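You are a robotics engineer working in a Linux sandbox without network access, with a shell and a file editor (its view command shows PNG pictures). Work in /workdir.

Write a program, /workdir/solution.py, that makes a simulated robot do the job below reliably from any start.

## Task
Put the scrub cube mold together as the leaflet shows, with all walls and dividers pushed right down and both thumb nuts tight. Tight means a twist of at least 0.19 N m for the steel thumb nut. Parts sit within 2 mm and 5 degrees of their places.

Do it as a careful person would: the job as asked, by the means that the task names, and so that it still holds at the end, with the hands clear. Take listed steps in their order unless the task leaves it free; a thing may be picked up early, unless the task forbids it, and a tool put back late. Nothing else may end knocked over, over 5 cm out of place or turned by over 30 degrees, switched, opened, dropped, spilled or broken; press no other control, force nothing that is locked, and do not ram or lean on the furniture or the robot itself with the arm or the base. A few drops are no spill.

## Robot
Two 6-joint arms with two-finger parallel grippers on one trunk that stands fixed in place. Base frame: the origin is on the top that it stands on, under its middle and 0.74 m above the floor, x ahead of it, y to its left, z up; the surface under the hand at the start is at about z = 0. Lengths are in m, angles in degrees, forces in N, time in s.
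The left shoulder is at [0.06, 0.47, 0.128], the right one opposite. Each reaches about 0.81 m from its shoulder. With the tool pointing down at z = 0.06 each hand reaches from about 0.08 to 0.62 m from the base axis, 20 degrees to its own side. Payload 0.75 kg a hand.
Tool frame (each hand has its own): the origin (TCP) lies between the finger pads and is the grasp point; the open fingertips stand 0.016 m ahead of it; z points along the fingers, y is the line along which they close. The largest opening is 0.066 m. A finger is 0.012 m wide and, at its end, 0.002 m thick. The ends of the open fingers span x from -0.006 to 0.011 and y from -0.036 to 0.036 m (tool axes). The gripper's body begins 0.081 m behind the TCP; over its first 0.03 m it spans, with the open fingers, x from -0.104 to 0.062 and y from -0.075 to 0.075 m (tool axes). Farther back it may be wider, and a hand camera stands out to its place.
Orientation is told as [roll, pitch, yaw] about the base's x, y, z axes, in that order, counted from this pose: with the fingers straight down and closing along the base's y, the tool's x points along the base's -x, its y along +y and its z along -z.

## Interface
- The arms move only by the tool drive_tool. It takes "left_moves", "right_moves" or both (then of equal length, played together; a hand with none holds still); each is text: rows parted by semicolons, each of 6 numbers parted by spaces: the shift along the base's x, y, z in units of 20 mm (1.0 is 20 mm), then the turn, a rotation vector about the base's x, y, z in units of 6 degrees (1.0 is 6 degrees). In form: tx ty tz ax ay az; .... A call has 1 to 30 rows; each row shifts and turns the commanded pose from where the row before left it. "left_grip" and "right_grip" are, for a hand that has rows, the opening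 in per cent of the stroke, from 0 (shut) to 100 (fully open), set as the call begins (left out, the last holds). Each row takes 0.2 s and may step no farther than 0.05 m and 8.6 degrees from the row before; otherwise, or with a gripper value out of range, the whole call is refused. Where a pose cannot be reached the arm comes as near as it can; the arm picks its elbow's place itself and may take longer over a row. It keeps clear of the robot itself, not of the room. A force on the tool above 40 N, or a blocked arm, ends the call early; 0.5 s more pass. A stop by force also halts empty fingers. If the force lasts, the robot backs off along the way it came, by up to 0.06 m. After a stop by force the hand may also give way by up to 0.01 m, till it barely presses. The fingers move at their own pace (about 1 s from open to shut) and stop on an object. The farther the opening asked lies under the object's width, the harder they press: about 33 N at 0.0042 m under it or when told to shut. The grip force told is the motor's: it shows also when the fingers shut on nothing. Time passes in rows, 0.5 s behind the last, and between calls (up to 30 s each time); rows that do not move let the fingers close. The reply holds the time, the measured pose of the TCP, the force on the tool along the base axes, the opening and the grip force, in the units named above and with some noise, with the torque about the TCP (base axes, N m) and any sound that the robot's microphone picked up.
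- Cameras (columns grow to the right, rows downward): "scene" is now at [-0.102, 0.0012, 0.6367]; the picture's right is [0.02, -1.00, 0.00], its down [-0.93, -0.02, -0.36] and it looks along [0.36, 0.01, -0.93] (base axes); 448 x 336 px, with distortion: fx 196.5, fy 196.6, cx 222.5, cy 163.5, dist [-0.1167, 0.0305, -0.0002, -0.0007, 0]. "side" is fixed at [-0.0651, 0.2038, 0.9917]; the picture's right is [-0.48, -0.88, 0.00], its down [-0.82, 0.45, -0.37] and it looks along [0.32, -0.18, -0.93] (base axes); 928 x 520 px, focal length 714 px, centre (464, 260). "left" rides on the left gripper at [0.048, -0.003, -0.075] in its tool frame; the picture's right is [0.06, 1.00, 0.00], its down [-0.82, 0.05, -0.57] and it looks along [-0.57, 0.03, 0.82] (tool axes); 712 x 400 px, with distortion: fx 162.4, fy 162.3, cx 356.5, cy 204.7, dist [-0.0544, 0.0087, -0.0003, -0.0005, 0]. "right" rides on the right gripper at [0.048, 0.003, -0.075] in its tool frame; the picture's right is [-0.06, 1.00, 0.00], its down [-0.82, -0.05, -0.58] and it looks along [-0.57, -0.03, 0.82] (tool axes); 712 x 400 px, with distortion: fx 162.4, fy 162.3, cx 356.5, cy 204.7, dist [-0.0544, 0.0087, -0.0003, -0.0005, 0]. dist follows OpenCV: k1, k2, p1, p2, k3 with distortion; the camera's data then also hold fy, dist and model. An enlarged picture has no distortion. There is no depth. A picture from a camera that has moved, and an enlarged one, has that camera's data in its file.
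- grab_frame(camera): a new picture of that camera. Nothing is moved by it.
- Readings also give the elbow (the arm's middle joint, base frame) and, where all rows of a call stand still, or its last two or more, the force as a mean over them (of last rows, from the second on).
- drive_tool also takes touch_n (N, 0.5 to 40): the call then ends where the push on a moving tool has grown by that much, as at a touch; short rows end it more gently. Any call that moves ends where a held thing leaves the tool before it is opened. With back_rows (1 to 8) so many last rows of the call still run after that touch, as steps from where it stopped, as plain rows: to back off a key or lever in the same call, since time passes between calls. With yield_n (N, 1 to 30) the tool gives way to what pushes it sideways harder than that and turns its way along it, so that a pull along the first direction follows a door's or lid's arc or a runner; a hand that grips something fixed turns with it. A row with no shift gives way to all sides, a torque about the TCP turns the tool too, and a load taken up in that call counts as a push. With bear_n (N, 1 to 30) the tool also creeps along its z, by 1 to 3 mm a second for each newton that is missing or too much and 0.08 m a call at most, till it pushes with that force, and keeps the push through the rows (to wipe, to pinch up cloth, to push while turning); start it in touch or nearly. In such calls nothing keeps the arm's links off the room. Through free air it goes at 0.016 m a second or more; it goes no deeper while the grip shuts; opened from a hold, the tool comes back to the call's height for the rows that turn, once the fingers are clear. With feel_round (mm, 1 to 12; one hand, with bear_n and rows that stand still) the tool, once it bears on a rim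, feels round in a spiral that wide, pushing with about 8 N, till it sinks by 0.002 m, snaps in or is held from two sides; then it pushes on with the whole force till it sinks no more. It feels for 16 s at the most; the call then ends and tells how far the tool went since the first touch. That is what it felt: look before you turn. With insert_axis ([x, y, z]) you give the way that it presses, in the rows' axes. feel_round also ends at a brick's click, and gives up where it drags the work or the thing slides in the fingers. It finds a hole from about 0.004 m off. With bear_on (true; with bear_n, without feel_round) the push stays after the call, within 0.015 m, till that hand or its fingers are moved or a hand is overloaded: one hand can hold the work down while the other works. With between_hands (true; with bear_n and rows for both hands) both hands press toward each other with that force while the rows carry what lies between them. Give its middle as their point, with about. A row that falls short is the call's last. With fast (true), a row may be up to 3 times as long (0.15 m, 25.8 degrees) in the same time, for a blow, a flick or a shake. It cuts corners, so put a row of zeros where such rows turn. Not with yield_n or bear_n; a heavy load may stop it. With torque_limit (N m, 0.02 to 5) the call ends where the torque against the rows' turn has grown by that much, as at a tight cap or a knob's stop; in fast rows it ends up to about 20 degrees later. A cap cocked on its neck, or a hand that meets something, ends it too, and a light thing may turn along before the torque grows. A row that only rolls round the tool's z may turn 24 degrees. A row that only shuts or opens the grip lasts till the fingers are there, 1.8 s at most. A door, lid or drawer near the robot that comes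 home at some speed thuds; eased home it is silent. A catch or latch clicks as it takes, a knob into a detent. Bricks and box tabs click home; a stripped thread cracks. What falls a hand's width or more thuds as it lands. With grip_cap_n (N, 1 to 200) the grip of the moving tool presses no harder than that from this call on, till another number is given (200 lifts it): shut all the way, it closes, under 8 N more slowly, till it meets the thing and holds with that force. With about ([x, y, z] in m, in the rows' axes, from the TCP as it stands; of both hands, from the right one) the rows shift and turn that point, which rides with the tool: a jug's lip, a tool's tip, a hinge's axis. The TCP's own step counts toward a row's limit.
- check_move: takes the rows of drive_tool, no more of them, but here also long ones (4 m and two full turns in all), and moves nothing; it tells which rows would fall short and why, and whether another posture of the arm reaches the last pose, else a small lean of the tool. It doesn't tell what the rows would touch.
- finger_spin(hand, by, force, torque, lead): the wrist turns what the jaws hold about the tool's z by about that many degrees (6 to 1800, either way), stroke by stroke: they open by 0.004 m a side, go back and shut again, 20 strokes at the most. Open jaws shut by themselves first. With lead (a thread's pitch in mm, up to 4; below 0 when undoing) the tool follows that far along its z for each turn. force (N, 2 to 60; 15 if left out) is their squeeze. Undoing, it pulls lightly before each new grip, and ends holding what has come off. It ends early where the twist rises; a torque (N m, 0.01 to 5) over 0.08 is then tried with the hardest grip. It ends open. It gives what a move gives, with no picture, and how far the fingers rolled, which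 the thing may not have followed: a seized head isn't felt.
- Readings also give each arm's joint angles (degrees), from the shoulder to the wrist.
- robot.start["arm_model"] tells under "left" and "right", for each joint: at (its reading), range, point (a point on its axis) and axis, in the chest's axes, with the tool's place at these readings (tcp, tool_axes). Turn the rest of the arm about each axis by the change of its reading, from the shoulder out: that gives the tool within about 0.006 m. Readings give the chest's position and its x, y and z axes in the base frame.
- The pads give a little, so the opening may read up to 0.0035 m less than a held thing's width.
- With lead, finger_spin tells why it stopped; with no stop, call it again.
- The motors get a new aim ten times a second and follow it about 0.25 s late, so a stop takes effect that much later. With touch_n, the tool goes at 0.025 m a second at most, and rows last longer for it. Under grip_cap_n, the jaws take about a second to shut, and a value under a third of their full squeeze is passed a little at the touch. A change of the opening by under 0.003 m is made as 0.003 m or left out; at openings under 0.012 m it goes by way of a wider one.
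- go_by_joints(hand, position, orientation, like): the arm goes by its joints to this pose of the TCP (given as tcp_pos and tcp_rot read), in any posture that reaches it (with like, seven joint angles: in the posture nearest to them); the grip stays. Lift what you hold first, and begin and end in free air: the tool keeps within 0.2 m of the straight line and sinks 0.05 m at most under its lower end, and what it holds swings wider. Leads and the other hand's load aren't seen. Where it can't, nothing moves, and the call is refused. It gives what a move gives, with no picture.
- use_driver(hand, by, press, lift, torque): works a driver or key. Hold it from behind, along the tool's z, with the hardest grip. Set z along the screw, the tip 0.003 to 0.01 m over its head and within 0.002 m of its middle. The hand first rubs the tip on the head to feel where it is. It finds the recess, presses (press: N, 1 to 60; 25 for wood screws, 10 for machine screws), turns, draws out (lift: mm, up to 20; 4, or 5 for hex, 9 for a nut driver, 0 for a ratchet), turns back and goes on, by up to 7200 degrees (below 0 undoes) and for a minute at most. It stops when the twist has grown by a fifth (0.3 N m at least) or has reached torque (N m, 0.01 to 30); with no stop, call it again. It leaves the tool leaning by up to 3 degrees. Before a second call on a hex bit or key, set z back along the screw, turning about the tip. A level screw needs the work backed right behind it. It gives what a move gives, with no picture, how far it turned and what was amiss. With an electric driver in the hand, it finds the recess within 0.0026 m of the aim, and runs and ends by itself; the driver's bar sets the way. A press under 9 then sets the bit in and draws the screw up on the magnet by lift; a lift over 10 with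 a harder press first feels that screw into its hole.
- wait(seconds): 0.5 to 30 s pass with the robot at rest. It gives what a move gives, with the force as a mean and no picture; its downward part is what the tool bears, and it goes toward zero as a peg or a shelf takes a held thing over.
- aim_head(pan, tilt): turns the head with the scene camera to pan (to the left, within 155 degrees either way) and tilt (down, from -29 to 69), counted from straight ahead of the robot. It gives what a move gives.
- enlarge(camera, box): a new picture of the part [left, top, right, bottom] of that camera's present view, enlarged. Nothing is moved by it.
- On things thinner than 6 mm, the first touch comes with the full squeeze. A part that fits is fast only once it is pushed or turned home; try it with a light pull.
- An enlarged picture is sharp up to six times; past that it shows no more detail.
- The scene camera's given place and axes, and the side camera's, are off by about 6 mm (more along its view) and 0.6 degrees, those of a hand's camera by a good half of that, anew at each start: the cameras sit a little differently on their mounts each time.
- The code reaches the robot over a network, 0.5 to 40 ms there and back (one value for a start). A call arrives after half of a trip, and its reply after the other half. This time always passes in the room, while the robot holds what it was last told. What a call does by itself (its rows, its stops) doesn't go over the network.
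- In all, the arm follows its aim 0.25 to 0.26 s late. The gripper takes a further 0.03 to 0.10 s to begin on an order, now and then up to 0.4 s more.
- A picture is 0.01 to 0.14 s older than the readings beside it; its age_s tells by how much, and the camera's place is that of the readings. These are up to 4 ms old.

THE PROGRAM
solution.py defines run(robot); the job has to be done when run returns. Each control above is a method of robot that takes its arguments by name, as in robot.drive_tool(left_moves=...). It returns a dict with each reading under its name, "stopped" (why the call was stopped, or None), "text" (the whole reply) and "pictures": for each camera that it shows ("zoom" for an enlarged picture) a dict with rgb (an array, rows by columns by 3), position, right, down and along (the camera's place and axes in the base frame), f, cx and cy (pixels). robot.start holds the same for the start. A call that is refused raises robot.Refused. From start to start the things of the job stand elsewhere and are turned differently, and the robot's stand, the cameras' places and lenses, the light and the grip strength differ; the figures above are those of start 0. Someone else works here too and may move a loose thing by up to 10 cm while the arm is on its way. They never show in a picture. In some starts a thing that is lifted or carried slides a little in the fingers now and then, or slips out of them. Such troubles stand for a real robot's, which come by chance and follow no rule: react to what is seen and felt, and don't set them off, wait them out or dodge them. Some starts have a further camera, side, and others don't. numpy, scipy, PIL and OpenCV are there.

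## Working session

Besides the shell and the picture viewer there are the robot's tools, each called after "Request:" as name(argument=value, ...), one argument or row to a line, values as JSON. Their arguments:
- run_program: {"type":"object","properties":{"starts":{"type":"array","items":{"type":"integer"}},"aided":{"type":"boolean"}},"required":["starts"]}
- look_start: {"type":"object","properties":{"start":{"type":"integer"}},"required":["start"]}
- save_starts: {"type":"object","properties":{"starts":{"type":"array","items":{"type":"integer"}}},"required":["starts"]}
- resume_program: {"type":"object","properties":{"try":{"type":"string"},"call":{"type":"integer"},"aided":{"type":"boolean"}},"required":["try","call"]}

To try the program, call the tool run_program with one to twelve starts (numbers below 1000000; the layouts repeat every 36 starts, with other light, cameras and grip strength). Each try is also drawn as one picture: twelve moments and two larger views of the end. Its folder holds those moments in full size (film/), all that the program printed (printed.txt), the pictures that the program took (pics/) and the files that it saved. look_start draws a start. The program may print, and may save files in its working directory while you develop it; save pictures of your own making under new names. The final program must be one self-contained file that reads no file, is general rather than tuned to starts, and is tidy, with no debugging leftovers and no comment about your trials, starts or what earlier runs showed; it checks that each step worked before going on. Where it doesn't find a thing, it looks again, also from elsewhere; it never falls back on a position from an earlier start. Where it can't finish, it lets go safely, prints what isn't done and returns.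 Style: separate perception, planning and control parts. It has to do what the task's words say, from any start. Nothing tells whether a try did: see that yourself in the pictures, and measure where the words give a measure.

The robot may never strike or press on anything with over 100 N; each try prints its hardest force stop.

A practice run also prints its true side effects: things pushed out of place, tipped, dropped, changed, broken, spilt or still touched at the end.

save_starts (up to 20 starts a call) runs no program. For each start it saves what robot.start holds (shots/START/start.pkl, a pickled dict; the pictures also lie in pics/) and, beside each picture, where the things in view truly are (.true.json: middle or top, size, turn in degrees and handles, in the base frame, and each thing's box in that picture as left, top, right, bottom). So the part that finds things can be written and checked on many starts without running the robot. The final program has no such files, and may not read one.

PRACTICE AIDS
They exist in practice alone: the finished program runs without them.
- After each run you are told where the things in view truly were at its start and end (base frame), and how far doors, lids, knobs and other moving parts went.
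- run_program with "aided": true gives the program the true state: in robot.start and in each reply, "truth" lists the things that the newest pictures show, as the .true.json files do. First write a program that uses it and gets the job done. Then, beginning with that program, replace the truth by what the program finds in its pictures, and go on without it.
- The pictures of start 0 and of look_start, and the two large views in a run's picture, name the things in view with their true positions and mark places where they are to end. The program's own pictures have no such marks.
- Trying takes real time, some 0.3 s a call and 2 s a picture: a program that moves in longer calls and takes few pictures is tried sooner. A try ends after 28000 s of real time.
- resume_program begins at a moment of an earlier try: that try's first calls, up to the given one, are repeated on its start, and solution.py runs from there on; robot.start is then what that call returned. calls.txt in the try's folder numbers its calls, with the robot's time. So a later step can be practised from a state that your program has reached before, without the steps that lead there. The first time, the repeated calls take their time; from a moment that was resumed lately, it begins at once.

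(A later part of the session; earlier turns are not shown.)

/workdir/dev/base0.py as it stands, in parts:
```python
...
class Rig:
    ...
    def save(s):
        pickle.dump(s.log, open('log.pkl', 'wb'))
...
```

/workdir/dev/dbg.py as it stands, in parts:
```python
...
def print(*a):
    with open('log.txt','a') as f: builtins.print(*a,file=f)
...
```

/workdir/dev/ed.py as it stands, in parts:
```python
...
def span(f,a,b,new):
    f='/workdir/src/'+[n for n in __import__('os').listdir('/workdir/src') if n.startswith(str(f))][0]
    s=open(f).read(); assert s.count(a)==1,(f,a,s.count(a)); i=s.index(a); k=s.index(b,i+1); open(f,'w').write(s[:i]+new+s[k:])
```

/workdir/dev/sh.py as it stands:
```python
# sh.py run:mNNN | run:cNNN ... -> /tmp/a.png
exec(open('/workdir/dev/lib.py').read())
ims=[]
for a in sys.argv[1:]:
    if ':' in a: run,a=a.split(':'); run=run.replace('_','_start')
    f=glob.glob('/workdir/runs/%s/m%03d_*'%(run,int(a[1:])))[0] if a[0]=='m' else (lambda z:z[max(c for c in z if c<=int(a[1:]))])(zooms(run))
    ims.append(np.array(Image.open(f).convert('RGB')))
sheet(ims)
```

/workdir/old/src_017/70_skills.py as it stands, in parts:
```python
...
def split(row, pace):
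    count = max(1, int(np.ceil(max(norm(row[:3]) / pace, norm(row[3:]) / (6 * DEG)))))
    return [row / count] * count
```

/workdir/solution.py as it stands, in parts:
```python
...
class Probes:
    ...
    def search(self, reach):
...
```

Request:
run_program(
  starts=[393,419,394,433,434,436,440,441,443,448,452,457],
  aided=false,
)

```text
start 393: the program ran to its end; ended at 802 s after 879 calls; force stops 0; side effects: none; picture: runs/055_start393/film.png
truly, at the start (base frame, m): long mold wall middle [0.432, 0.307, 0.029], turned -90.0 degrees; short mold wall middle [0.307, 0.307, 0.027], turned -90.0 degrees; long divider middle [0.391, -0.15, 0.031], turned -90.0 degrees; long mold wall middle [0.37, 0.307, 0.029], turned -90.0 degrees; short mold wall middle [0.183, 0.377, 0.006], turned 90.0 degrees; long divider middle [0.436, -0.15, 0.031], turned -90.0 degrees; short divider middle [0.258, -0.15, 0.031], turned -90.0 degrees; short divider middle [0.303, -0.15, 0.031], turned -90.0 degrees; short divider middle [0.346, -0.15, 0.031], turned -90.0 degrees; steel thumb nut middle [0.425, 0.043, 0.017], turned 88.0 degrees; steel thumb nut middle [0.434, 0.11, 0.017], turned 0.0 degrees; mold base middle [0.307, 0.075, 0.043], turned -90.0 degrees; mold parts board middle [0.337, 0.075, 0.011], turned -90.0 degrees; mold leaflet middle [0.57, 0.075, 0.133], turned -90.0 degrees
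truly, at the end (base frame, m): long mold wall middle [0.243, 0.077, 0.045], turned 90.0 degrees; short mold wall middle [0.306, 0.152, 0.047], turned 0.0 degrees; long divider middle [0.289, 0.077, 0.051], turned -90.0 degrees; long mold wall middle [0.369, 0.077, 0.045], turned -90.0 degrees; short mold wall middle [0.307, 0.003, 0.047], turned -180.0 degrees; long divider middle [0.324, 0.077, 0.051], turned -90.0 degrees; short divider middle [0.307, 0.112, 0.051], turned 0.0 degrees; short divider middle [0.307, 0.077, 0.051], turned 0.0 degrees; short divider middle [0.306, 0.042, 0.051], turned -180.0 degrees; steel thumb nut middle [0.24, 0.094, 0.073], turned 109.0 degrees; steel thumb nut middle [0.372, 0.059, 0.073], turned -29.0 degrees
The mold is put together: walls and dividers are right down and both nuts are tight.

start 419: the program ran to its end; ended at 758 s after 816 calls; force stops 0; side effects: none; picture: runs/055_start419/film.png
truly, at the start (base frame, m): long mold wall middle [0.382, 0.307, 0.029], turned -90.0 degrees; short mold wall middle [0.278, 0.283, 0.027], turned -81.0 degrees; long divider middle [0.341, -0.15, 0.031], turned -90.0 degrees; long mold wall middle [0.32, 0.307, 0.029], turned -90.0 degrees; short mold wall middle [0.12, 0.328, 0.011], turned -122.0 degrees; long divider middle [0.386, -0.15, 0.031], turned -90.0 degrees; short divider middle [0.208, -0.15, 0.031], turned -90.0 degrees; short divider middle [0.253, -0.15, 0.031], turned -90.0 degrees; short divider middle [0.296, -0.15, 0.031], turned -90.0 degrees; steel thumb nut middle [0.384, 0.04, 0.017], turned 0.0 degrees; steel thumb nut middle [0.394, 0.155, 0.017], turned 72.0 degrees; mold leaflet middle [0.52, 0.075, 0.133], turned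 -90.0 degrees; mold base middle [0.257, 0.075, 0.043], turned -90.0 degrees; mold parts board middle [0.287, 0.075, 0.011], turned -90.0 degrees
truly, at the end (base frame, m): long mold wall middle [0.193, 0.076, 0.045], turned 91.0 degrees; short mold wall middle [0.255, 0.152, 0.047], turned 1.0 degrees; long divider middle [0.274, 0.077, 0.051], turned 91.0 degrees; long mold wall middle [0.32, 0.078, 0.045], turned -89.0 degrees; short mold wall middle [0.258, 0.002, 0.047], turned -179.0 degrees; long divider middle [0.239, 0.076, 0.051], turned -89.0 degrees; short divider middle [0.256, 0.112, 0.051], turned 1.0 degrees; short divider middle [0.257, 0.077, 0.051], turned 1.0 degrees; short divider middle [0.257, 0.042, 0.051], turned 1.0 degrees; steel thumb nut middle [0.323, 0.061, 0.073], turned -38.0 degrees; steel thumb nut middle [0.19, 0.094, 0.073], turned -152.0 degrees
The mold is put together: walls and dividers are right down and both nuts are tight.

start 394: the program ran to its end; ended at 773 s after 825 calls; force stops 0; side effects: none; picture: runs/055_start394/film.png
truly, at the start (base frame, m): long mold wall middle [0.382, 0.307, 0.029], turned -90.0 degrees; short mold wall middle [0.257, 0.307, 0.027], turned -90.0 degrees; long divider middle [0.341, -0.15, 0.031], turned -90.0 degrees; long mold wall middle [0.32, 0.307, 0.029], turned -90.0 degrees; short mold wall middle [0.119, 0.283, 0.006], turned -73.0 degrees; long divider middle [0.386, -0.15, 0.031], turned -90.0 degrees; short divider middle [0.208, -0.15, 0.031], turned -90.0 degrees; short divider middle [0.253, -0.15, 0.031], turned -90.0 degrees; short divider middle [0.296, -0.15, 0.031], turned -90.0 degrees; steel thumb nut middle [0.391, 0.065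, 0.017], turned -153.0 degrees; steel thumb nut middle [0.384, 0.11, 0.017], turned 0.0 degrees; mold base middle [0.257, 0.075, 0.043], turned -90.0 degrees; mold parts board middle [0.287, 0.075, 0.011], turned -90.0 degrees; mold leaflet middle [0.524, 0.075, 0.133], turned -89.0 degrees
truly, at the end (base frame, m): long mold wall middle [0.193, 0.075, 0.045], turned 90.0 degrees; short mold wall middle [0.257, 0.15, 0.047], turned 0.0 degrees; long divider middle [0.274, 0.076, 0.051], turned 90.0 degrees; long mold wall middle [0.32, 0.076, 0.045], turned -90.0 degrees; short mold wall middle [0.257, 0.001, 0.047], turned -180.0 degrees; long divider middle [0.239, 0.075, 0.051], turned -90.0 degrees; short divider middle [0.257, 0.111, 0.051], turned 0.0 degrees; short divider middle [0.257, 0.075, 0.051], turned 0.0 degrees; short divider middle [0.257, 0.041, 0.051], turned 0.0 degrees; steel thumb nut middle [0.191, 0.093, 0.073], turned -120.0 degrees; steel thumb nut middle [0.323, 0.058, 0.073], turned -174.0 degrees
The mold is put together: walls and dividers are right down and both nuts are tight.

start 433: the program ran to its end; ended at 732 s after 780 calls; force stops 0; side effects: none; picture: runs/055_start433/film.png
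truly, at the start (base frame, m): long mold wall middle [0.432, 0.307, 0.029], turned -90.0 degrees; short mold wall middle [0.307, 0.307, 0.027], turned -90.0 degrees; long divider middle [0.391, -0.15, 0.031], turned -90.0 degrees; long mold wall middle [0.37, 0.307, 0.029], turned -90.0 degrees; short mold wall middle [0.21, 0.347, 0.027], turned -35.0 degrees; long divider middle [0.436, -0.15, 0.031], turned -90.0 degrees; short divider middle [0.258, -0.15, 0.031], turned -90.0 degrees; short divider middle [0.303, -0.15, 0.031], turned -90.0 degrees; short divider middle [0.346, -0.15, 0.031], turned -90.0 degrees; steel thumb nut middle [0.434, 0.04, 0.017], turned 0.0 degrees; steel thumb nut middle [0.445, 0.143, 0.017], turned 83.0 degrees; mold base middle [0.307, 0.075, 0.043], turned -90.0 degrees; mold parts board middle [0.337, 0.075, 0.011], turned -90.0 degrees; mold leaflet middle [0.578, 0.076, 0.133], turned -92.0 degrees
truly, at the end (base frame, m): long mold wall middle [0.244, 0.074, 0.045], turned 90.0 degrees; short mold wall middle [0.307, 0.149, 0.047], turned 0.0 degrees; long divider middle [0.29, 0.074, 0.051], turned -90.0 degrees; long mold wall middle [0.371, 0.074, 0.045], turned -90.0 degrees; short mold wall middle [0.308, 0.0, 0.047], turned -180.0 degrees; long divider middle [0.325, 0.074, 0.051], turned -90.0 degrees; short divider middle [0.308, 0.109, 0.051], turned 0.0 degrees; short divider middle [0.308, 0.074, 0.051], turned 0.0 degrees; short divider middle [0.308, 0.039, 0.051], turned 0.0 degrees; steel thumb nut middle [0.241, 0.092, 0.073], turned -128.0 degrees; steel thumb nut middle [0.373, 0.057, 0.073], turned 71.0 degrees
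The mold is put together: walls and dividers are right down and both nuts are tight.

start 434: the program ran to its end; ended at 777 s after 832 calls; force stops 0; side effects: none; picture: runs/055_start434/film.png
truly, at the start (base frame, m): long mold wall middle [0.382, 0.307, 0.029], turned -90.0 degrees; short mold wall middle [0.257, 0.307, 0.027], turned -90.0 degrees; long divider middle [0.341, -0.15, 0.031], turned -90.0 degrees; long mold wall middle [0.32, 0.307, 0.029], turned -90.0 degrees; short mold wall middle [0.029, 0.197, 0.018], turned -87.0 degrees; long divider middle [0.386, -0.15, 0.031], turned -90.0 degrees; short divider middle [0.208, -0.15, 0.031], turned -90.0 degrees; short divider middle [0.253, -0.15, 0.031], turned -90.0 degrees; short divider middle [0.296, -0.15, 0.031], turned -90.0 degrees; steel thumb nut middle [0.395, 0.029, 0.017], turned 163.0 degrees; steel thumb nut middle [0.385, 0.168, 0.017], turned -22.0 degrees; mold base middle [0.257, 0.075, 0.043], turned -90.0 degrees; mold leaflet middle [0.52, 0.075, 0.133], turned -90.0 degrees; mold parts board middle [0.287, 0.075, 0.011], turned -90.0 degrees
truly, at the end (base frame, m): long mold wall middle [0.194, 0.074, 0.045], turned 90.0 degrees; short mold wall middle [0.257, 0.149, 0.047], turned 0.0 degrees; long divider middle [0.24, 0.074, 0.051], turned 90.0 degrees; long mold wall middle [0.321, 0.075, 0.045], turned -90.0 degrees; short mold wall middle [0.258, 0.0, 0.047], turned -180.0 degrees; long divider middle [0.275, 0.074, 0.051], turned -90.0 degrees; short divider middle [0.258, 0.109, 0.051], turned 0.0 degrees; short divider middle [0.258, 0.074, 0.051], turned 0.0 degrees; short divider middle [0.258, 0.039, 0.051], turned 0.0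 degrees; steel thumb nut middle [0.191, 0.092, 0.073], turned -147.0 degrees; steel thumb nut middle [0.323, 0.058, 0.073], turned -85.0 degrees
Looking afresh: the long wall is not where it was.
The mold is put together: walls and dividers are right down and both nuts are tight.

start 436: the program ran to its end; ended at 705 s after 791 calls; force stops 0; side effects: none; picture: runs/055_start436/film.png
truly, at the start (base frame, m): long mold wall middle [0.382, 0.307, 0.029], turned -90.0 degrees; short mold wall middle [0.257, 0.307, 0.027], turned -90.0 degrees; long divider middle [0.341, -0.15, 0.031], turned -90.0 degrees; long mold wall middle [0.32, 0.307, 0.029], turned -90.0 degrees; short mold wall middle [0.165, 0.299, 0.027], turned 101.0 degrees; long divider middle [0.386, -0.15, 0.031], turned -90.0 degrees; short divider middle [0.208, -0.15, 0.031], turned -90.0 degrees; short divider middle [0.253, -0.15, 0.031], turned -90.0 degrees; short divider middle [0.296, -0.15, 0.031], turned -90.0 degrees; steel thumb nut middle [0.384, 0.04, 0.017], turned 0.0 degrees; steel thumb nut middle [0.384, 0.11, 0.017], turned 0.0 degrees; mold leaflet middle [0.52, 0.075, 0.133], turned -90.0 degrees; mold base middle [0.257, 0.075, 0.043], turned -90.0 degrees; mold parts board middle [0.287, 0.075, 0.011], turned -90.0 degrees
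truly, at the end (base frame, m): long mold wall middle [0.194, 0.076, 0.045], turned 90.0 degrees; short mold wall middle [0.258, 0.15, 0.047], turned 0.0 degrees; long divider middle [0.24, 0.075, 0.051], turned -90.0 degrees; long mold wall middle [0.32, 0.075, 0.045], turned -90.0 degrees; short mold wall middle [0.257, 0.001, 0.047], turned 180.0 degrees; long divider middle [0.275, 0.075, 0.051], turned -90.0 degrees; short divider middle [0.257, 0.11, 0.051], turned 0.0 degrees; short divider middle [0.258, 0.075, 0.051], turned 0.0 degrees; short divider middle [0.257, 0.04, 0.051], turned 0.0 degrees; steel thumb nut middle [0.323, 0.057, 0.073], turned -41.0 degrees; steel thumb nut middle [0.191, 0.093, 0.073], turned -175.0 degrees
The mold is put together: walls and dividers are right down and both nuts are tight.

start 440: the program ran to its end; ended at 745 s after 841 calls; force stops 0; side effects: none; picture: runs/055_start440/film.png
truly, at the start (base frame, m): long mold wall middle [0.382, 0.307, 0.029], turned -90.0 degrees; short mold wall middle [0.257, 0.307, 0.027], turned -90.0 degrees; long divider middle [0.341, -0.15, 0.031], turned -90.0 degrees; long mold wall middle [0.32, 0.307, 0.029], turned -90.0 degrees; short mold wall middle [0.176, 0.348, 0.027], turned 45.0 degrees; long divider middle [0.386, -0.15, 0.031], turned -90.0 degrees; short divider middle [0.208, -0.15, 0.031], turned -90.0 degrees; short divider middle [0.253, -0.15, 0.031], turned -90.0 degrees; short divider middle [0.296, -0.15, 0.031], turned -90.0 degrees; steel thumb nut middle [0.384, 0.04, 0.017], turned 0.0 degrees; steel thumb nut middle [0.386, 0.154, 0.017], turned -140.0 degrees; mold leaflet middle [0.527, 0.078, 0.133], turned -90.0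 degrees; mold base middle [0.257, 0.075, 0.043], turned -90.0 degrees; mold parts board middle [0.287, 0.075, 0.011], turned -90.0 degrees
truly, at the end (base frame, m): long mold wall middle [0.193, 0.076, 0.045], turned 90.0 degrees; short mold wall middle [0.256, 0.15, 0.047], turned 0.0 degrees; long divider middle [0.239, 0.075, 0.051], turned 90.0 degrees; long mold wall middle [0.32, 0.075, 0.045], turned -90.0 degrees; short mold wall middle [0.257, 0.001, 0.047], turned 180.0 degrees; long divider middle [0.274, 0.075, 0.051], turned -90.0 degrees; short divider middle [0.257, 0.111, 0.051], turned 0.0 degrees; short divider middle [0.257, 0.075, 0.051], turned 0.0 degrees; short divider middle [0.257, 0.041, 0.051], turned 0.0 degrees; steel thumb nut middle [0.191, 0.093, 0.073], turned 34.0 degrees; steel thumb nut middle [0.323, 0.058, 0.073], turned 90.0 degrees
Looking afresh: the thumb nut does not go in.
The mold is put together: walls and dividers are right down and both nuts are tight.

start 441: the program ran to its end; ended at 711 s after 776 calls; force stops 0; side effects: none; picture: runs/055_start441/film.png
truly, at the start (base frame, m): long mold wall middle [0.382, 0.307, 0.029], turned -90.0 degrees; short mold wall middle [0.257, 0.307, 0.027], turned -90.0 degrees; long divider middle [0.341, -0.15, 0.031], turned -90.0 degrees; long mold wall middle [0.32, 0.307, 0.029], turned -90.0 degrees; short mold wall middle [0.169, 0.344, 0.027], turned -126.0 degrees; long divider middle [0.386, -0.15, 0.031], turned -90.0 degrees; short divider middle [0.208, -0.15, 0.031], turned -90.0 degrees; short divider middle [0.253, -0.15, 0.031], turned -90.0 degrees; short divider middle [0.296, -0.15, 0.031], turned -90.0 degrees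; steel thumb nut middle [0.384, 0.04, 0.017], turned 0.0 degrees; steel thumb nut middle [0.384, 0.11, 0.017], turned 0.0 degrees; mold base middle [0.257, 0.075, 0.043], turned -90.0 degrees; mold leaflet middle [0.526, 0.063, 0.133], turned -92.0 degrees; mold parts board middle [0.287, 0.075, 0.011], turned -90.0 degrees
truly, at the end (base frame, m): long mold wall middle [0.193, 0.077, 0.045], turned 90.0 degrees; short mold wall middle [0.255, 0.152, 0.047], turned 1.0 degrees; long divider middle [0.273, 0.078, 0.051], turned 91.0 degrees; long mold wall middle [0.319, 0.078, 0.045], turned -89.0 degrees; short mold wall middle [0.257, 0.003, 0.047], turned -179.0 degrees; long divider middle [0.238, 0.077, 0.051], turned -89.0 degrees; short divider middle [0.256, 0.113, 0.051], turned 1.0 degrees; short divider middle [0.256, 0.077, 0.051], turned 1.0 degrees; short divider middle [0.256, 0.043, 0.051], turned 1.0 degrees; steel thumb nut middle [0.19, 0.094, 0.073], turned -114.0 degrees; steel thumb nut middle [0.322, 0.061, 0.073], turned -9.0 degrees
The mold is put together: walls and dividers are right down and both nuts are tight.

start 443: the program ran to its end; ended at 790 s after 865 calls; force stops 0; side effects: none; picture: runs/055_start443/film.png
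truly, at the start (base frame, m): long mold wall middle [0.382, 0.307, 0.029], turned -90.0 degrees; short mold wall middle [0.257, 0.307, 0.027], turned -90.0 degrees; long divider middle [0.341, -0.15, 0.031], turned -90.0 degrees; long mold wall middle [0.32, 0.307, 0.029], turned -90.0 degrees; short mold wall middle [0.079, 0.243, 0.018], turned -104.0 degrees; long divider middle [0.386, -0.15, 0.031], turned -90.0 degrees; short divider middle [0.208, -0.15, 0.031], turned -90.0 degrees; short divider middle [0.253, -0.15, 0.031], turned -90.0 degrees; short divider middle [0.296, -0.15, 0.031], turned -90.0 degrees; steel thumb nut middle [0.384, 0.04, 0.017], turned 0.0 degrees; steel thumb nut middle [0.39, 0.163, 0.017], turned 25.0 degrees; mold base middle [0.257, 0.075, 0.043], turned -90.0 degrees; mold parts board middle [0.287, 0.075, 0.011], turned -90.0 degrees; mold leaflet middle [0.523, 0.076, 0.133], turned -90.0 degrees
truly, at the end (base frame, m): long mold wall middle [0.194, 0.076, 0.045], turned 90.0 degrees; short mold wall middle [0.257, 0.001, 0.047], turned 180.0 degrees; long divider middle [0.275, 0.076, 0.051], turned 90.0 degrees; long mold wall middle [0.32, 0.076, 0.045], turned -90.0 degrees; short mold wall middle [0.257, 0.151, 0.047], turned 0.0 degrees; long divider middle [0.24, 0.076, 0.051], turned -90.0 degrees; short divider middle [0.257, 0.076, 0.051], turned 0.0 degrees; short divider middle [0.257, 0.111, 0.051], turned 0.0 degrees; short divider middle [0.257, 0.041, 0.051], turned 0.0 degrees; steel thumb nut middle [0.323, 0.058, 0.073], turned 6.0 degrees; steel thumb nut middle [0.191, 0.093, 0.073], turned 0.0 degrees
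Looking afresh: stopped in row 3 (left hand): the held thing left the tool; the commanded pose is now the measured one.
The mold is put together: walls and dividers are right down and both nuts are tight.

start 448: the program ran to its end; ended at 765 s after 789 calls; force stops 0; side effects: none; picture: runs/055_start448/film.png
truly, at the start (base frame, m): long mold wall middle [0.382, 0.307, 0.029], turned -90.0 degrees; short mold wall middle [0.257, 0.307, 0.027], turned -90.0 degrees; long divider middle [0.341, -0.15, 0.031], turned -90.0 degrees; long mold wall middle [0.32, 0.307, 0.029], turned -90.0 degrees; short mold wall middle [0.01, 0.27, 0.018], turned -118.0 degrees; long divider middle [0.386, -0.15, 0.031], turned -90.0 degrees; short divider middle [0.208, -0.15, 0.031], turned -90.0 degrees; short divider middle [0.253, -0.15, 0.031], turned -90.0 degrees; short divider middle [0.296, -0.15, 0.031], turned -90.0 degrees; steel thumb nut middle [0.384, 0.04, 0.017], turned 0.0 degrees; steel thumb nut middle [0.384, 0.11, 0.017], turned 0.0 degrees; mold base middle [0.257, 0.075, 0.043], turned -90.0 degrees; mold parts board middle [0.287, 0.075, 0.011], turned -90.0 degrees; mold leaflet middle [0.52, 0.075, 0.133], turned -90.0 degrees
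truly, at the end (base frame, m): long mold wall middle [0.194, 0.075, 0.045], turned 90.0 degrees; short mold wall middle [0.257, 0.001, 0.047], turned -180.0 degrees; long divider middle [0.274, 0.076, 0.051], turned 90.0 degrees; long mold wall middle [0.32, 0.076, 0.045], turned -90.0 degrees; short mold wall middle [0.256, 0.15, 0.047], turned 0.0 degrees; long divider middle [0.239, 0.075, 0.051], turned -90.0 degrees; short divider middle [0.257, 0.111, 0.051], turned 0.0 degrees; short divider middle [0.257, 0.041, 0.051], turned 0.0 degrees; short divider middle [0.257, 0.076, 0.051], turned -180.0 degrees; steel thumb nut middle [0.191, 0.093, 0.073], turned -83.0 degrees; steel thumb nut middle [0.323, 0.058, 0.073], turned -36.0 degrees
Looking afresh: stopped in row 1 (left hand): the held thing left the tool; the commanded pose is now the measured one.
The mold is put together: walls and dividers are right down and both nuts are tight.

start 452: the program ran to its end; ended at 738 s after 777 calls; force stops 0; side effects: none; picture: runs/055_start452/film.png
truly, at the start (base frame, m): long mold wall middle [0.382, 0.307, 0.029], turned -90.0 degrees; short mold wall middle [0.245, 0.297, 0.027], turned 70.0 degrees; long divider middle [0.341, -0.15, 0.031], turned -90.0 degrees; long mold wall middle [0.32, 0.307, 0.029], turned -90.0 degrees; short mold wall middle [0.085, 0.264, 0.018], turned 84.0 degrees; long divider middle [0.386, -0.15, 0.031], turned -90.0 degrees; short divider middle [0.208, -0.15, 0.031], turned -90.0 degrees; short divider middle [0.253, -0.15, 0.031], turned -90.0 degrees; short divider middle [0.296, -0.15, 0.031], turned -90.0 degrees; steel thumb nut middle [0.384, 0.04, 0.017], turned 0.0 degrees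; steel thumb nut middle [0.384, 0.11, 0.017], turned 0.0 degrees; mold base middle [0.257, 0.075, 0.043], turned -90.0 degrees; mold parts board middle [0.287, 0.075, 0.011], turned -90.0 degrees; mold leaflet middle [0.52, 0.075, 0.133], turned -90.0 degrees
truly, at the end (base frame, m): long mold wall middle [0.192, 0.078, 0.045], turned 89.0 degrees; short mold wall middle [0.255, 0.003, 0.047], turned 180.0 degrees; long divider middle [0.238, 0.078, 0.051], turned 90.0 degrees; long mold wall middle [0.319, 0.078, 0.045], turned -90.0 degrees; short mold wall middle [0.256, 0.152, 0.047], turned 0.0 degrees; long divider middle [0.272, 0.078, 0.051], turned -90.0 degrees; short divider middle [0.255, 0.078, 0.051], turned 0.0 degrees; short divider middle [0.255, 0.113, 0.051], turned 0.0 degrees; short divider middle [0.255, 0.043, 0.051], turned 0.0 degrees; steel thumb nut middle [0.19, 0.095, 0.073], turned 1.0 degrees; steel thumb nut middle [0.322, 0.06, 0.073], turned -10.0 degrees
Looking afresh: the long wall is not where it was.
The mold is put together: walls and dividers are right down and both nuts are tight.

start 457: the program ran to its end; ended at 680 s after 756 calls; force stops 0; side effects: none; picture: runs/055_start457/film.png
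truly, at the start (base frame, m): long mold wall middle [0.382, 0.307, 0.029], turned -90.0 degrees; short mold wall middle [0.246, 0.265, 0.027], turned -92.0 degrees; long divider middle [0.341, -0.15, 0.031], turned -90.0 degrees; long mold wall middle [0.32, 0.307, 0.029], turned -90.0 degrees; short mold wall middle [0.185, 0.289, 0.027], turned -74.0 degrees; long divider middle [0.386, -0.15, 0.031], turned -90.0 degrees; short divider middle [0.208, -0.15, 0.031], turned -90.0 degrees; short divider middle [0.253, -0.15, 0.031], turned -90.0 degrees; short divider middle [0.296, -0.15, 0.031], turned -90.0 degrees; steel thumb nut middle [0.384, 0.04, 0.017], turned 0.0 degrees; steel thumb nut middle [0.384, 0.11, 0.017], turned 0.0 degrees; mold base middle [0.257, 0.075, 0.043], turned -90.0 degrees; mold parts board middle [0.287, 0.075, 0.011], turned -90.0 degrees; mold leaflet middle [0.53, 0.051, 0.133], turned -91.0 degrees
truly, at the end (base frame, m): long mold wall middle [0.195, 0.073, 0.045], turned 90.0 degrees; short mold wall middle [0.257, 0.148, 0.047], turned 0.0 degrees; long divider middle [0.275, 0.073, 0.051], turned 90.0 degrees; long mold wall middle [0.321, 0.073, 0.045], turned -90.0 degrees; short mold wall middle [0.258, -0.002, 0.047], turned -180.0 degrees; long divider middle [0.24, 0.073, 0.051], turned -90.0 degrees; short divider middle [0.258, 0.108, 0.051], turned 0.0 degrees; short divider middle [0.258, 0.038, 0.051], turned 0.0 degrees; short divider middle [0.257, 0.073, 0.051], turned -180.0 degrees; steel thumb nut middle [0.192, 0.091, 0.073], turned 33.0 degrees; steel thumb nut middle [0.324, 0.056, 0.073], turned -27.0 degrees
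The mold is put together: walls and dividers are right down and both nuts are tight.
```

```bash
cd /workdir; python - <<'E'
for r in ('440','443','448','434','452'):
    L=[l.split() for l in open(f'runs/055_start{r}/calls.txt')]
    s='';t0=0
    for w in L[67:(560 if r in('440','443','448') else 200)]:
        t=float(w[1]); c={'drive_tool':'d','enlarge':'e','go_by_joints':'J'}.get(w[3],'?')
        s+= f' [{w[0]}@{t:.0f}]' if c=='J' else c
        t0=t
    print(r,s,'\n')
E
```

```text
440  [68@52]d [70@57]dedededddedededdddededdedededdedddedddddeee [114@92]dedededddedededddddededdedededdedddddeee [155@124]dedededddedeeedeeeddddeeedeeedeeedeeedddeeedddddeee [207@163]dedededddedeeedeeeddddeeedeeedeeedeeeddeeedddddeee [258@204]dedededddedededddddeddeddeddedddddddddedddddddddeddddddeddddddddeddddddeddddddedddd [342@314]ddeddddddedddeee [359@326]dedededddedededddedddddedddddedddeddeddedddedddedd [410@382]deeeeeeeeeeeeeeeeeeeeeeeeeeeee [441@398]dededededdeddddddddeddddddedddddddedddddddeddddddddedddddddedddd [506@488]ddedddddedddeee [522@502]d [524@504]dedededddedeeedeeedddddeeedeeedeeede 

443  [68@52]d [70@57]dedededddedededdeddedededdedddddeee [106@85]dedededddedededdeddedededdedddedddddeee [146@120]dededededddedeeedeeedddddeeedeeedeeedeeeddddeeedddddeee [202@162]dedededd [211@169]ddd [215@174]deeeeeeeeeeeeeeeee [234@189]dedededddedeeedeeeddddddddeeedeeedeeedeeedddeeedddddeee [290@233]dedededddedededddedddeddeddddddddeddddddedddddddeddddddddeddddddedddddddddeddddd [371@353]ddedddddddddddddddedddeee [397@372]dededededededddedededddddeddeddedddddddeddddddedddddddedddddddddeddddddddedddddddeddddd [485@482]ddeddddddddddddddedddeee [510@501]d [512@505]dedededddedeeedeeeddddddddeeedddddeeedddddddeeed 

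448  [68@51]d [70@55]dedededddededed [86@68]dd [89@73]deeeeeeeeeeeeeeeeeeeeeeeeeeeee [120@119]dededededddddeee [137@133]dedededddedededddededdddededededddedddddeee [181@171]dedededddedeeedeeedddddddeeedeeedeeedeeedddeeedddddeee [236@214]dedededddedeeedeeeddddddddeeedeeedeeedeeeddeeedddddeee [291@258]dedededddedededddeddeddeddddddddedddddddedddddddeddddddeddddddeddddddeddddd [367@369]ddedddddddedddeee [385@384]dedededddedededddeddeddeddddddddeddddddedddddddedddddddddeddddddddedddddddddeddddd [468@498]ddedddddddddddddddedddeee [494@519]d [496@523]dededededddedeeedeeeddddddeeedeeedeeedeeedeeeddeeedddddeee [555@565]deded 

434  [68@52]d [70@56]dedededddedededddddededddededededddedddddeee [115@90]dedd [120@97]deeeeeeeeeeeeeeeeeee [141@130]dedededddedededdeddddedededdedddedddddeee [183@167]dedededddedeeedee 

452  [68@53]d [70@59]dedededddedededdededdedededdeddedddddeee [111@93]dedd [116@99]deeeeeeeeeeeeeeeeeee [137@128]dedededddedededddddededdddededededdeddedddddeee [185@166]dedededddedeeed 
```

```bash
cd /workdir && python dev/sh.py 055_440:c373 c377 c383 c396 c407 c447 && cp /tmp/a.png /tmp/b.png && python dev/sh.py 055_443:c208 c236 055_448:c84 c92 c122 055_434:c117 && python -c "
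from PIL import Image
for f in 'ab':
    im=Image.open(f'/tmp/{f}.png'); im.resize((im.width*3//4,im.height*3//4)).save(f'/tmp/{f}.png')"
```

```text
(no output)
```

View /tmp/b.png

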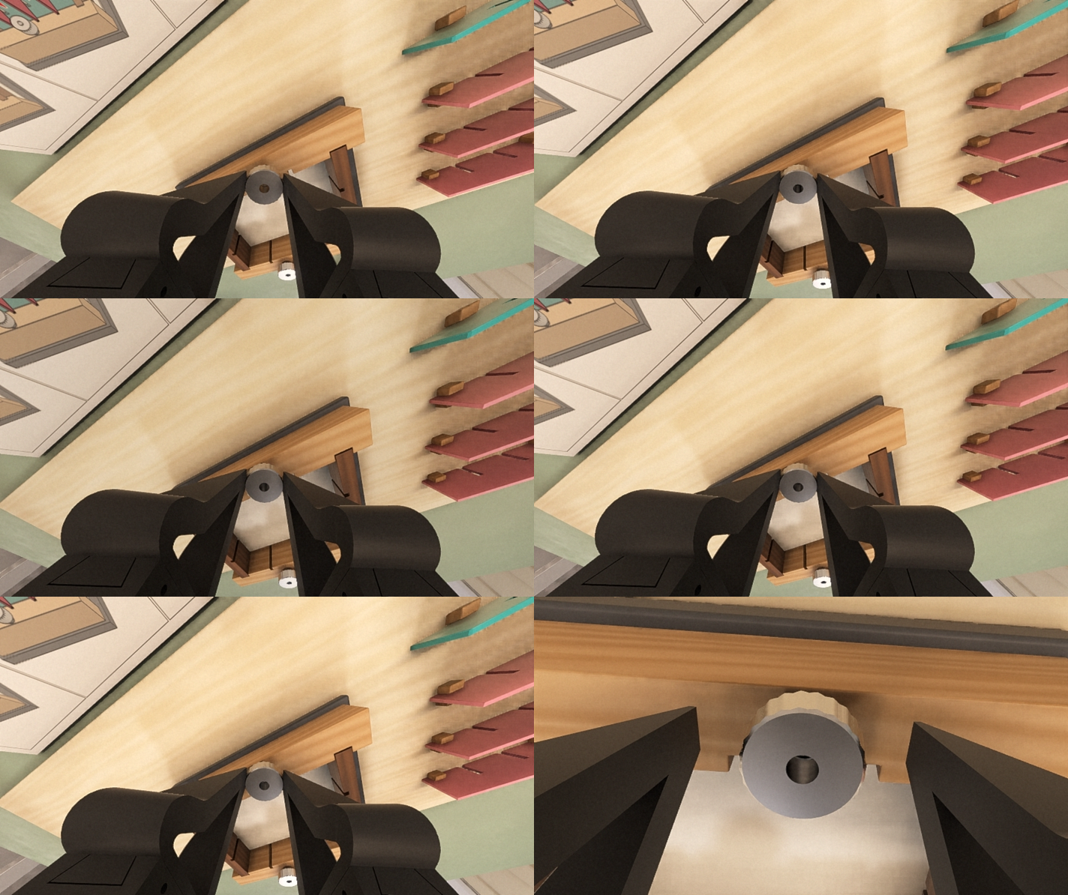

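View /tmp/a.png

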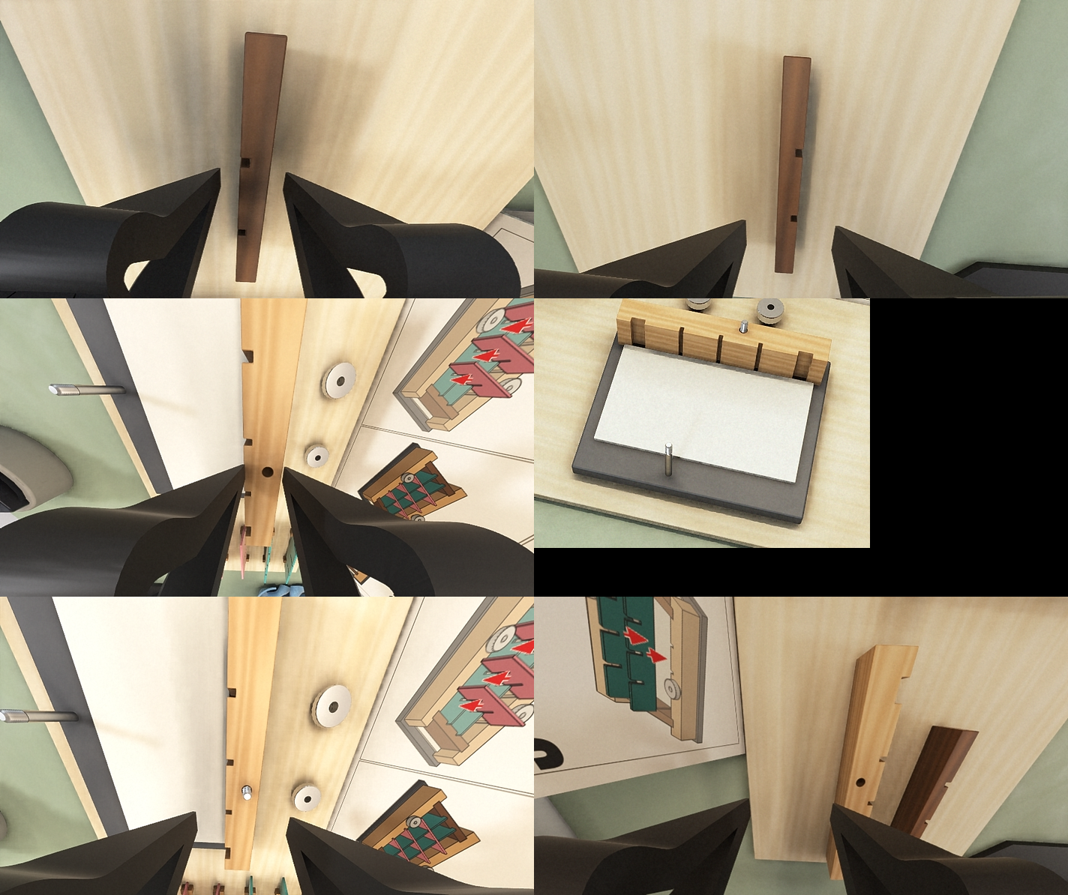

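```bash
cd /workdir && python - <<'E'
import glob,re
# the tightening loop has 23 steps and ends sooner only when three readings average over 0.29 N m
for d in sorted(glob.glob('runs/05[45]_start*')):
    s=''.join({'drive_tool':'d','enlarge':'e','go_by_joints':'J'}.get(l.split()[3],'?') for l in open(d+'/calls.txt'))
    print(d,'moves in the final regrip + tightening:',[len(m) for m in re.findall(r'Jdde(d+)edddeee',s)], 'same file:',open(d+'/solution.py').read()==open('solution.py').read())
E
awk 'length>120' solution.py | wc -l
```

```text
runs/054_start321 moves in the final regrip + tightening: [13, 8] same file: True
runs/055_start393 moves in the final regrip + tightening: [8, 6] same file: True
runs/055_start394 moves in the final regrip + tightening: [5, 17] same file: True
runs/055_start419 moves in the final regrip + tightening: [7, 6] same file: True
runs/055_start433 moves in the final regrip + tightening: [9, 8] same file: True
runs/055_start434 moves in the final regrip + tightening: [23, 17] same file: True
runs/055_start436 moves in the final regrip + tightening: [25, 13] same file: True
runs/055_start440 moves in the final regrip + tightening: [6, 5] same file: True
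runs/055_start441 moves in the final regrip + tightening: [8, 12] same file: True
runs/055_start443 moves in the final regrip + tightening: [15, 14] same file: True
runs/055_start448 moves in the final regrip + tightening: [7, 15] same file: True
runs/055_start452 moves in the final regrip + tightening: [8, 8] same file: True
runs/055_start457 moves in the final regrip + tightening: [8, 7] same file: True
0
```

View /workdir/runs/055_start448/film.png

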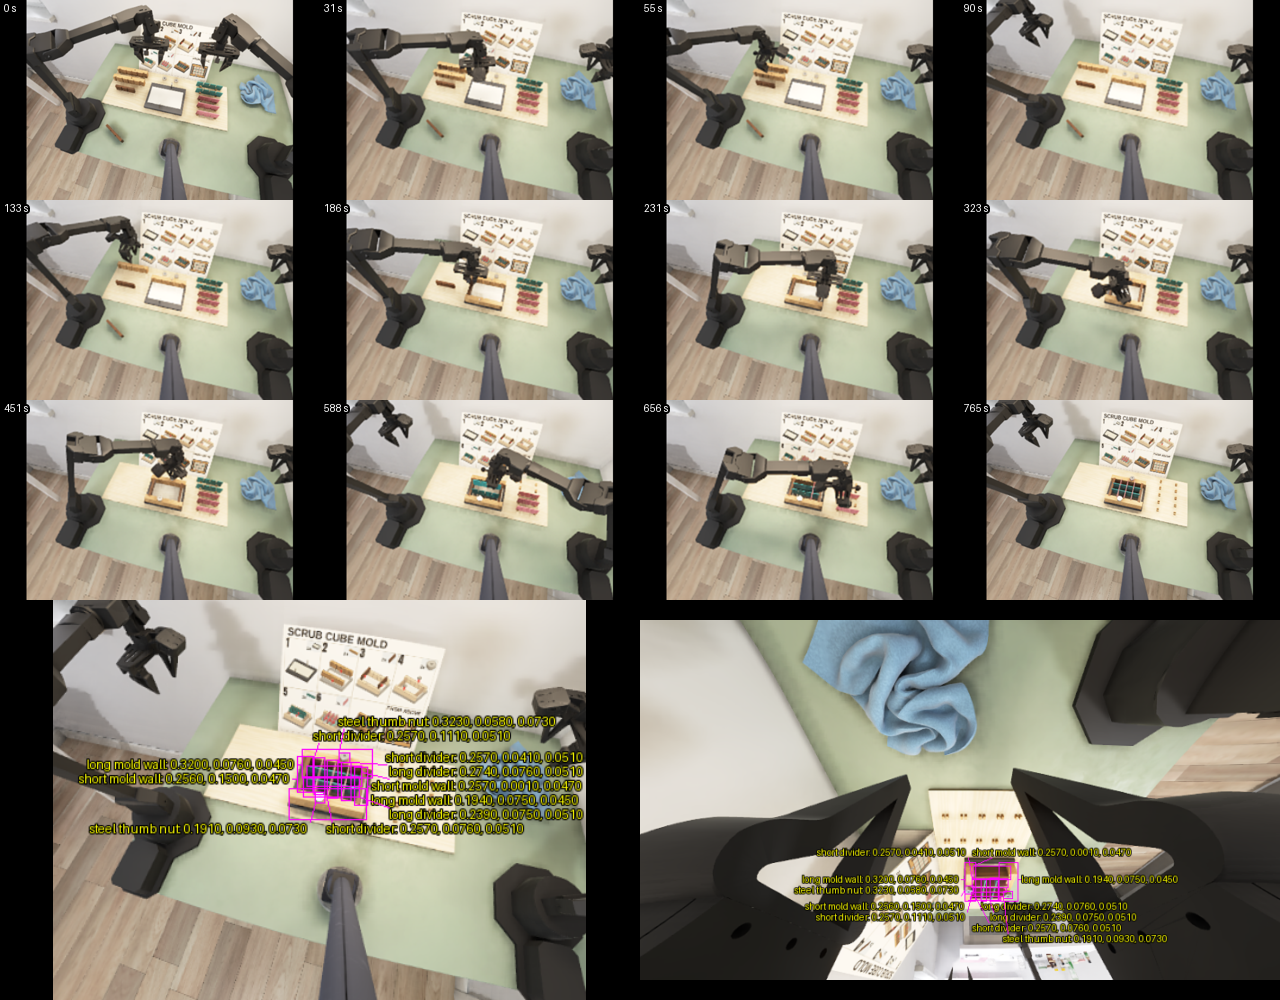

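```bash
cd /workdir; cmp solution.py old/solution_054.py && python - <<'E'
import glob,re
for d in ('runs/055_start436','runs/055_start434'):
    L=[l.split() for l in open(d+'/calls.txt')]
    s=''.join({'drive_tool':'d','enlarge':'e','go_by_joints':'J'}.get(w[3],'?') for w in L)
    m=re.search(r'Jdde(d+)edddeee',s); a,b=m.span(1)
    print(d,L[a][0],L[b-1][0],[round(float(L[i][1])-float(L[i-1][1]),1) for i in range(a,b)])
E
grep -h TWISTS runs/04[89]*/log.txt | awk '{print NF-2, $0}' | sort -rn | head -6
```

```text
runs/055_start436 362 386 [0.8, 0.7, 0.8, 1.1, 0.7, 0.7, 0.7, 0.8, 0.7, 0.7, 0.7, 0.7, 0.7, 0.8, 0.7, 0.7, 0.7, 0.7, 0.8, 0.7, 0.7, 0.7, 0.8, 0.7, 0.7]
runs/055_start434 383 405 [0.9, 0.7, 1.3, 0.8, 0.7, 0.7, 0.8, 0.7, 0.7, 0.8, 0.7, 0.7, 0.7, 0.8, 0.7, 0.7, 0.8, 0.7, 0.7, 0.8, 0.8, 0.7, 0.8]
27   TWISTS True [ 0.04  0.06 -0.05  0.03  0.03  0.04  0.1   0.17  0.21  0.11  0.07  0.15  0.15  0.19  0.13  0.26  0.21  0.25  0.23  0.21  0.28  0.26  0.29  0.26  0.3   0.32]
23   TWISTS True [0.03 0.02 0.01 0.   0.09 0.07 0.12 0.15 0.18 0.13 0.14 0.17 0.18 0.18 0.22 0.22 0.23 0.28 0.26 0.25 0.28 0.31 0.33]
23   TWISTS True [ 0.   -0.01  0.   -0.03 -0.06  0.22  0.21  0.19  0.16  0.13  0.13  0.07  0.08  0.14  0.13  0.13  0.26  0.26  0.31  0.25  0.3   0.39]
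22   TWISTS True [-0.03 -0.05 -0.08 -0.03  0.07  0.01  0.01  0.13  0.18  0.15  0.19  0.2   0.19  0.22  0.21  0.24  0.25  0.3   0.29  0.28  0.3   0.32]
21   TWISTS True [ 0.05 -0.01  0.   -0.03  0.01 -0.01 -0.01  0.18  0.21  0.23  0.18  0.25  0.21  0.22  0.27  0.26  0.29  0.3   0.28  0.35]
21   TWISTS True [ 0.02  0.    0.03 -0.04 -0.04  0.22  0.19  0.19  0.14  0.13  0.09  0.11  0.08  0.16  0.17  0.18  0.26  0.29  0.28  0.32]
```

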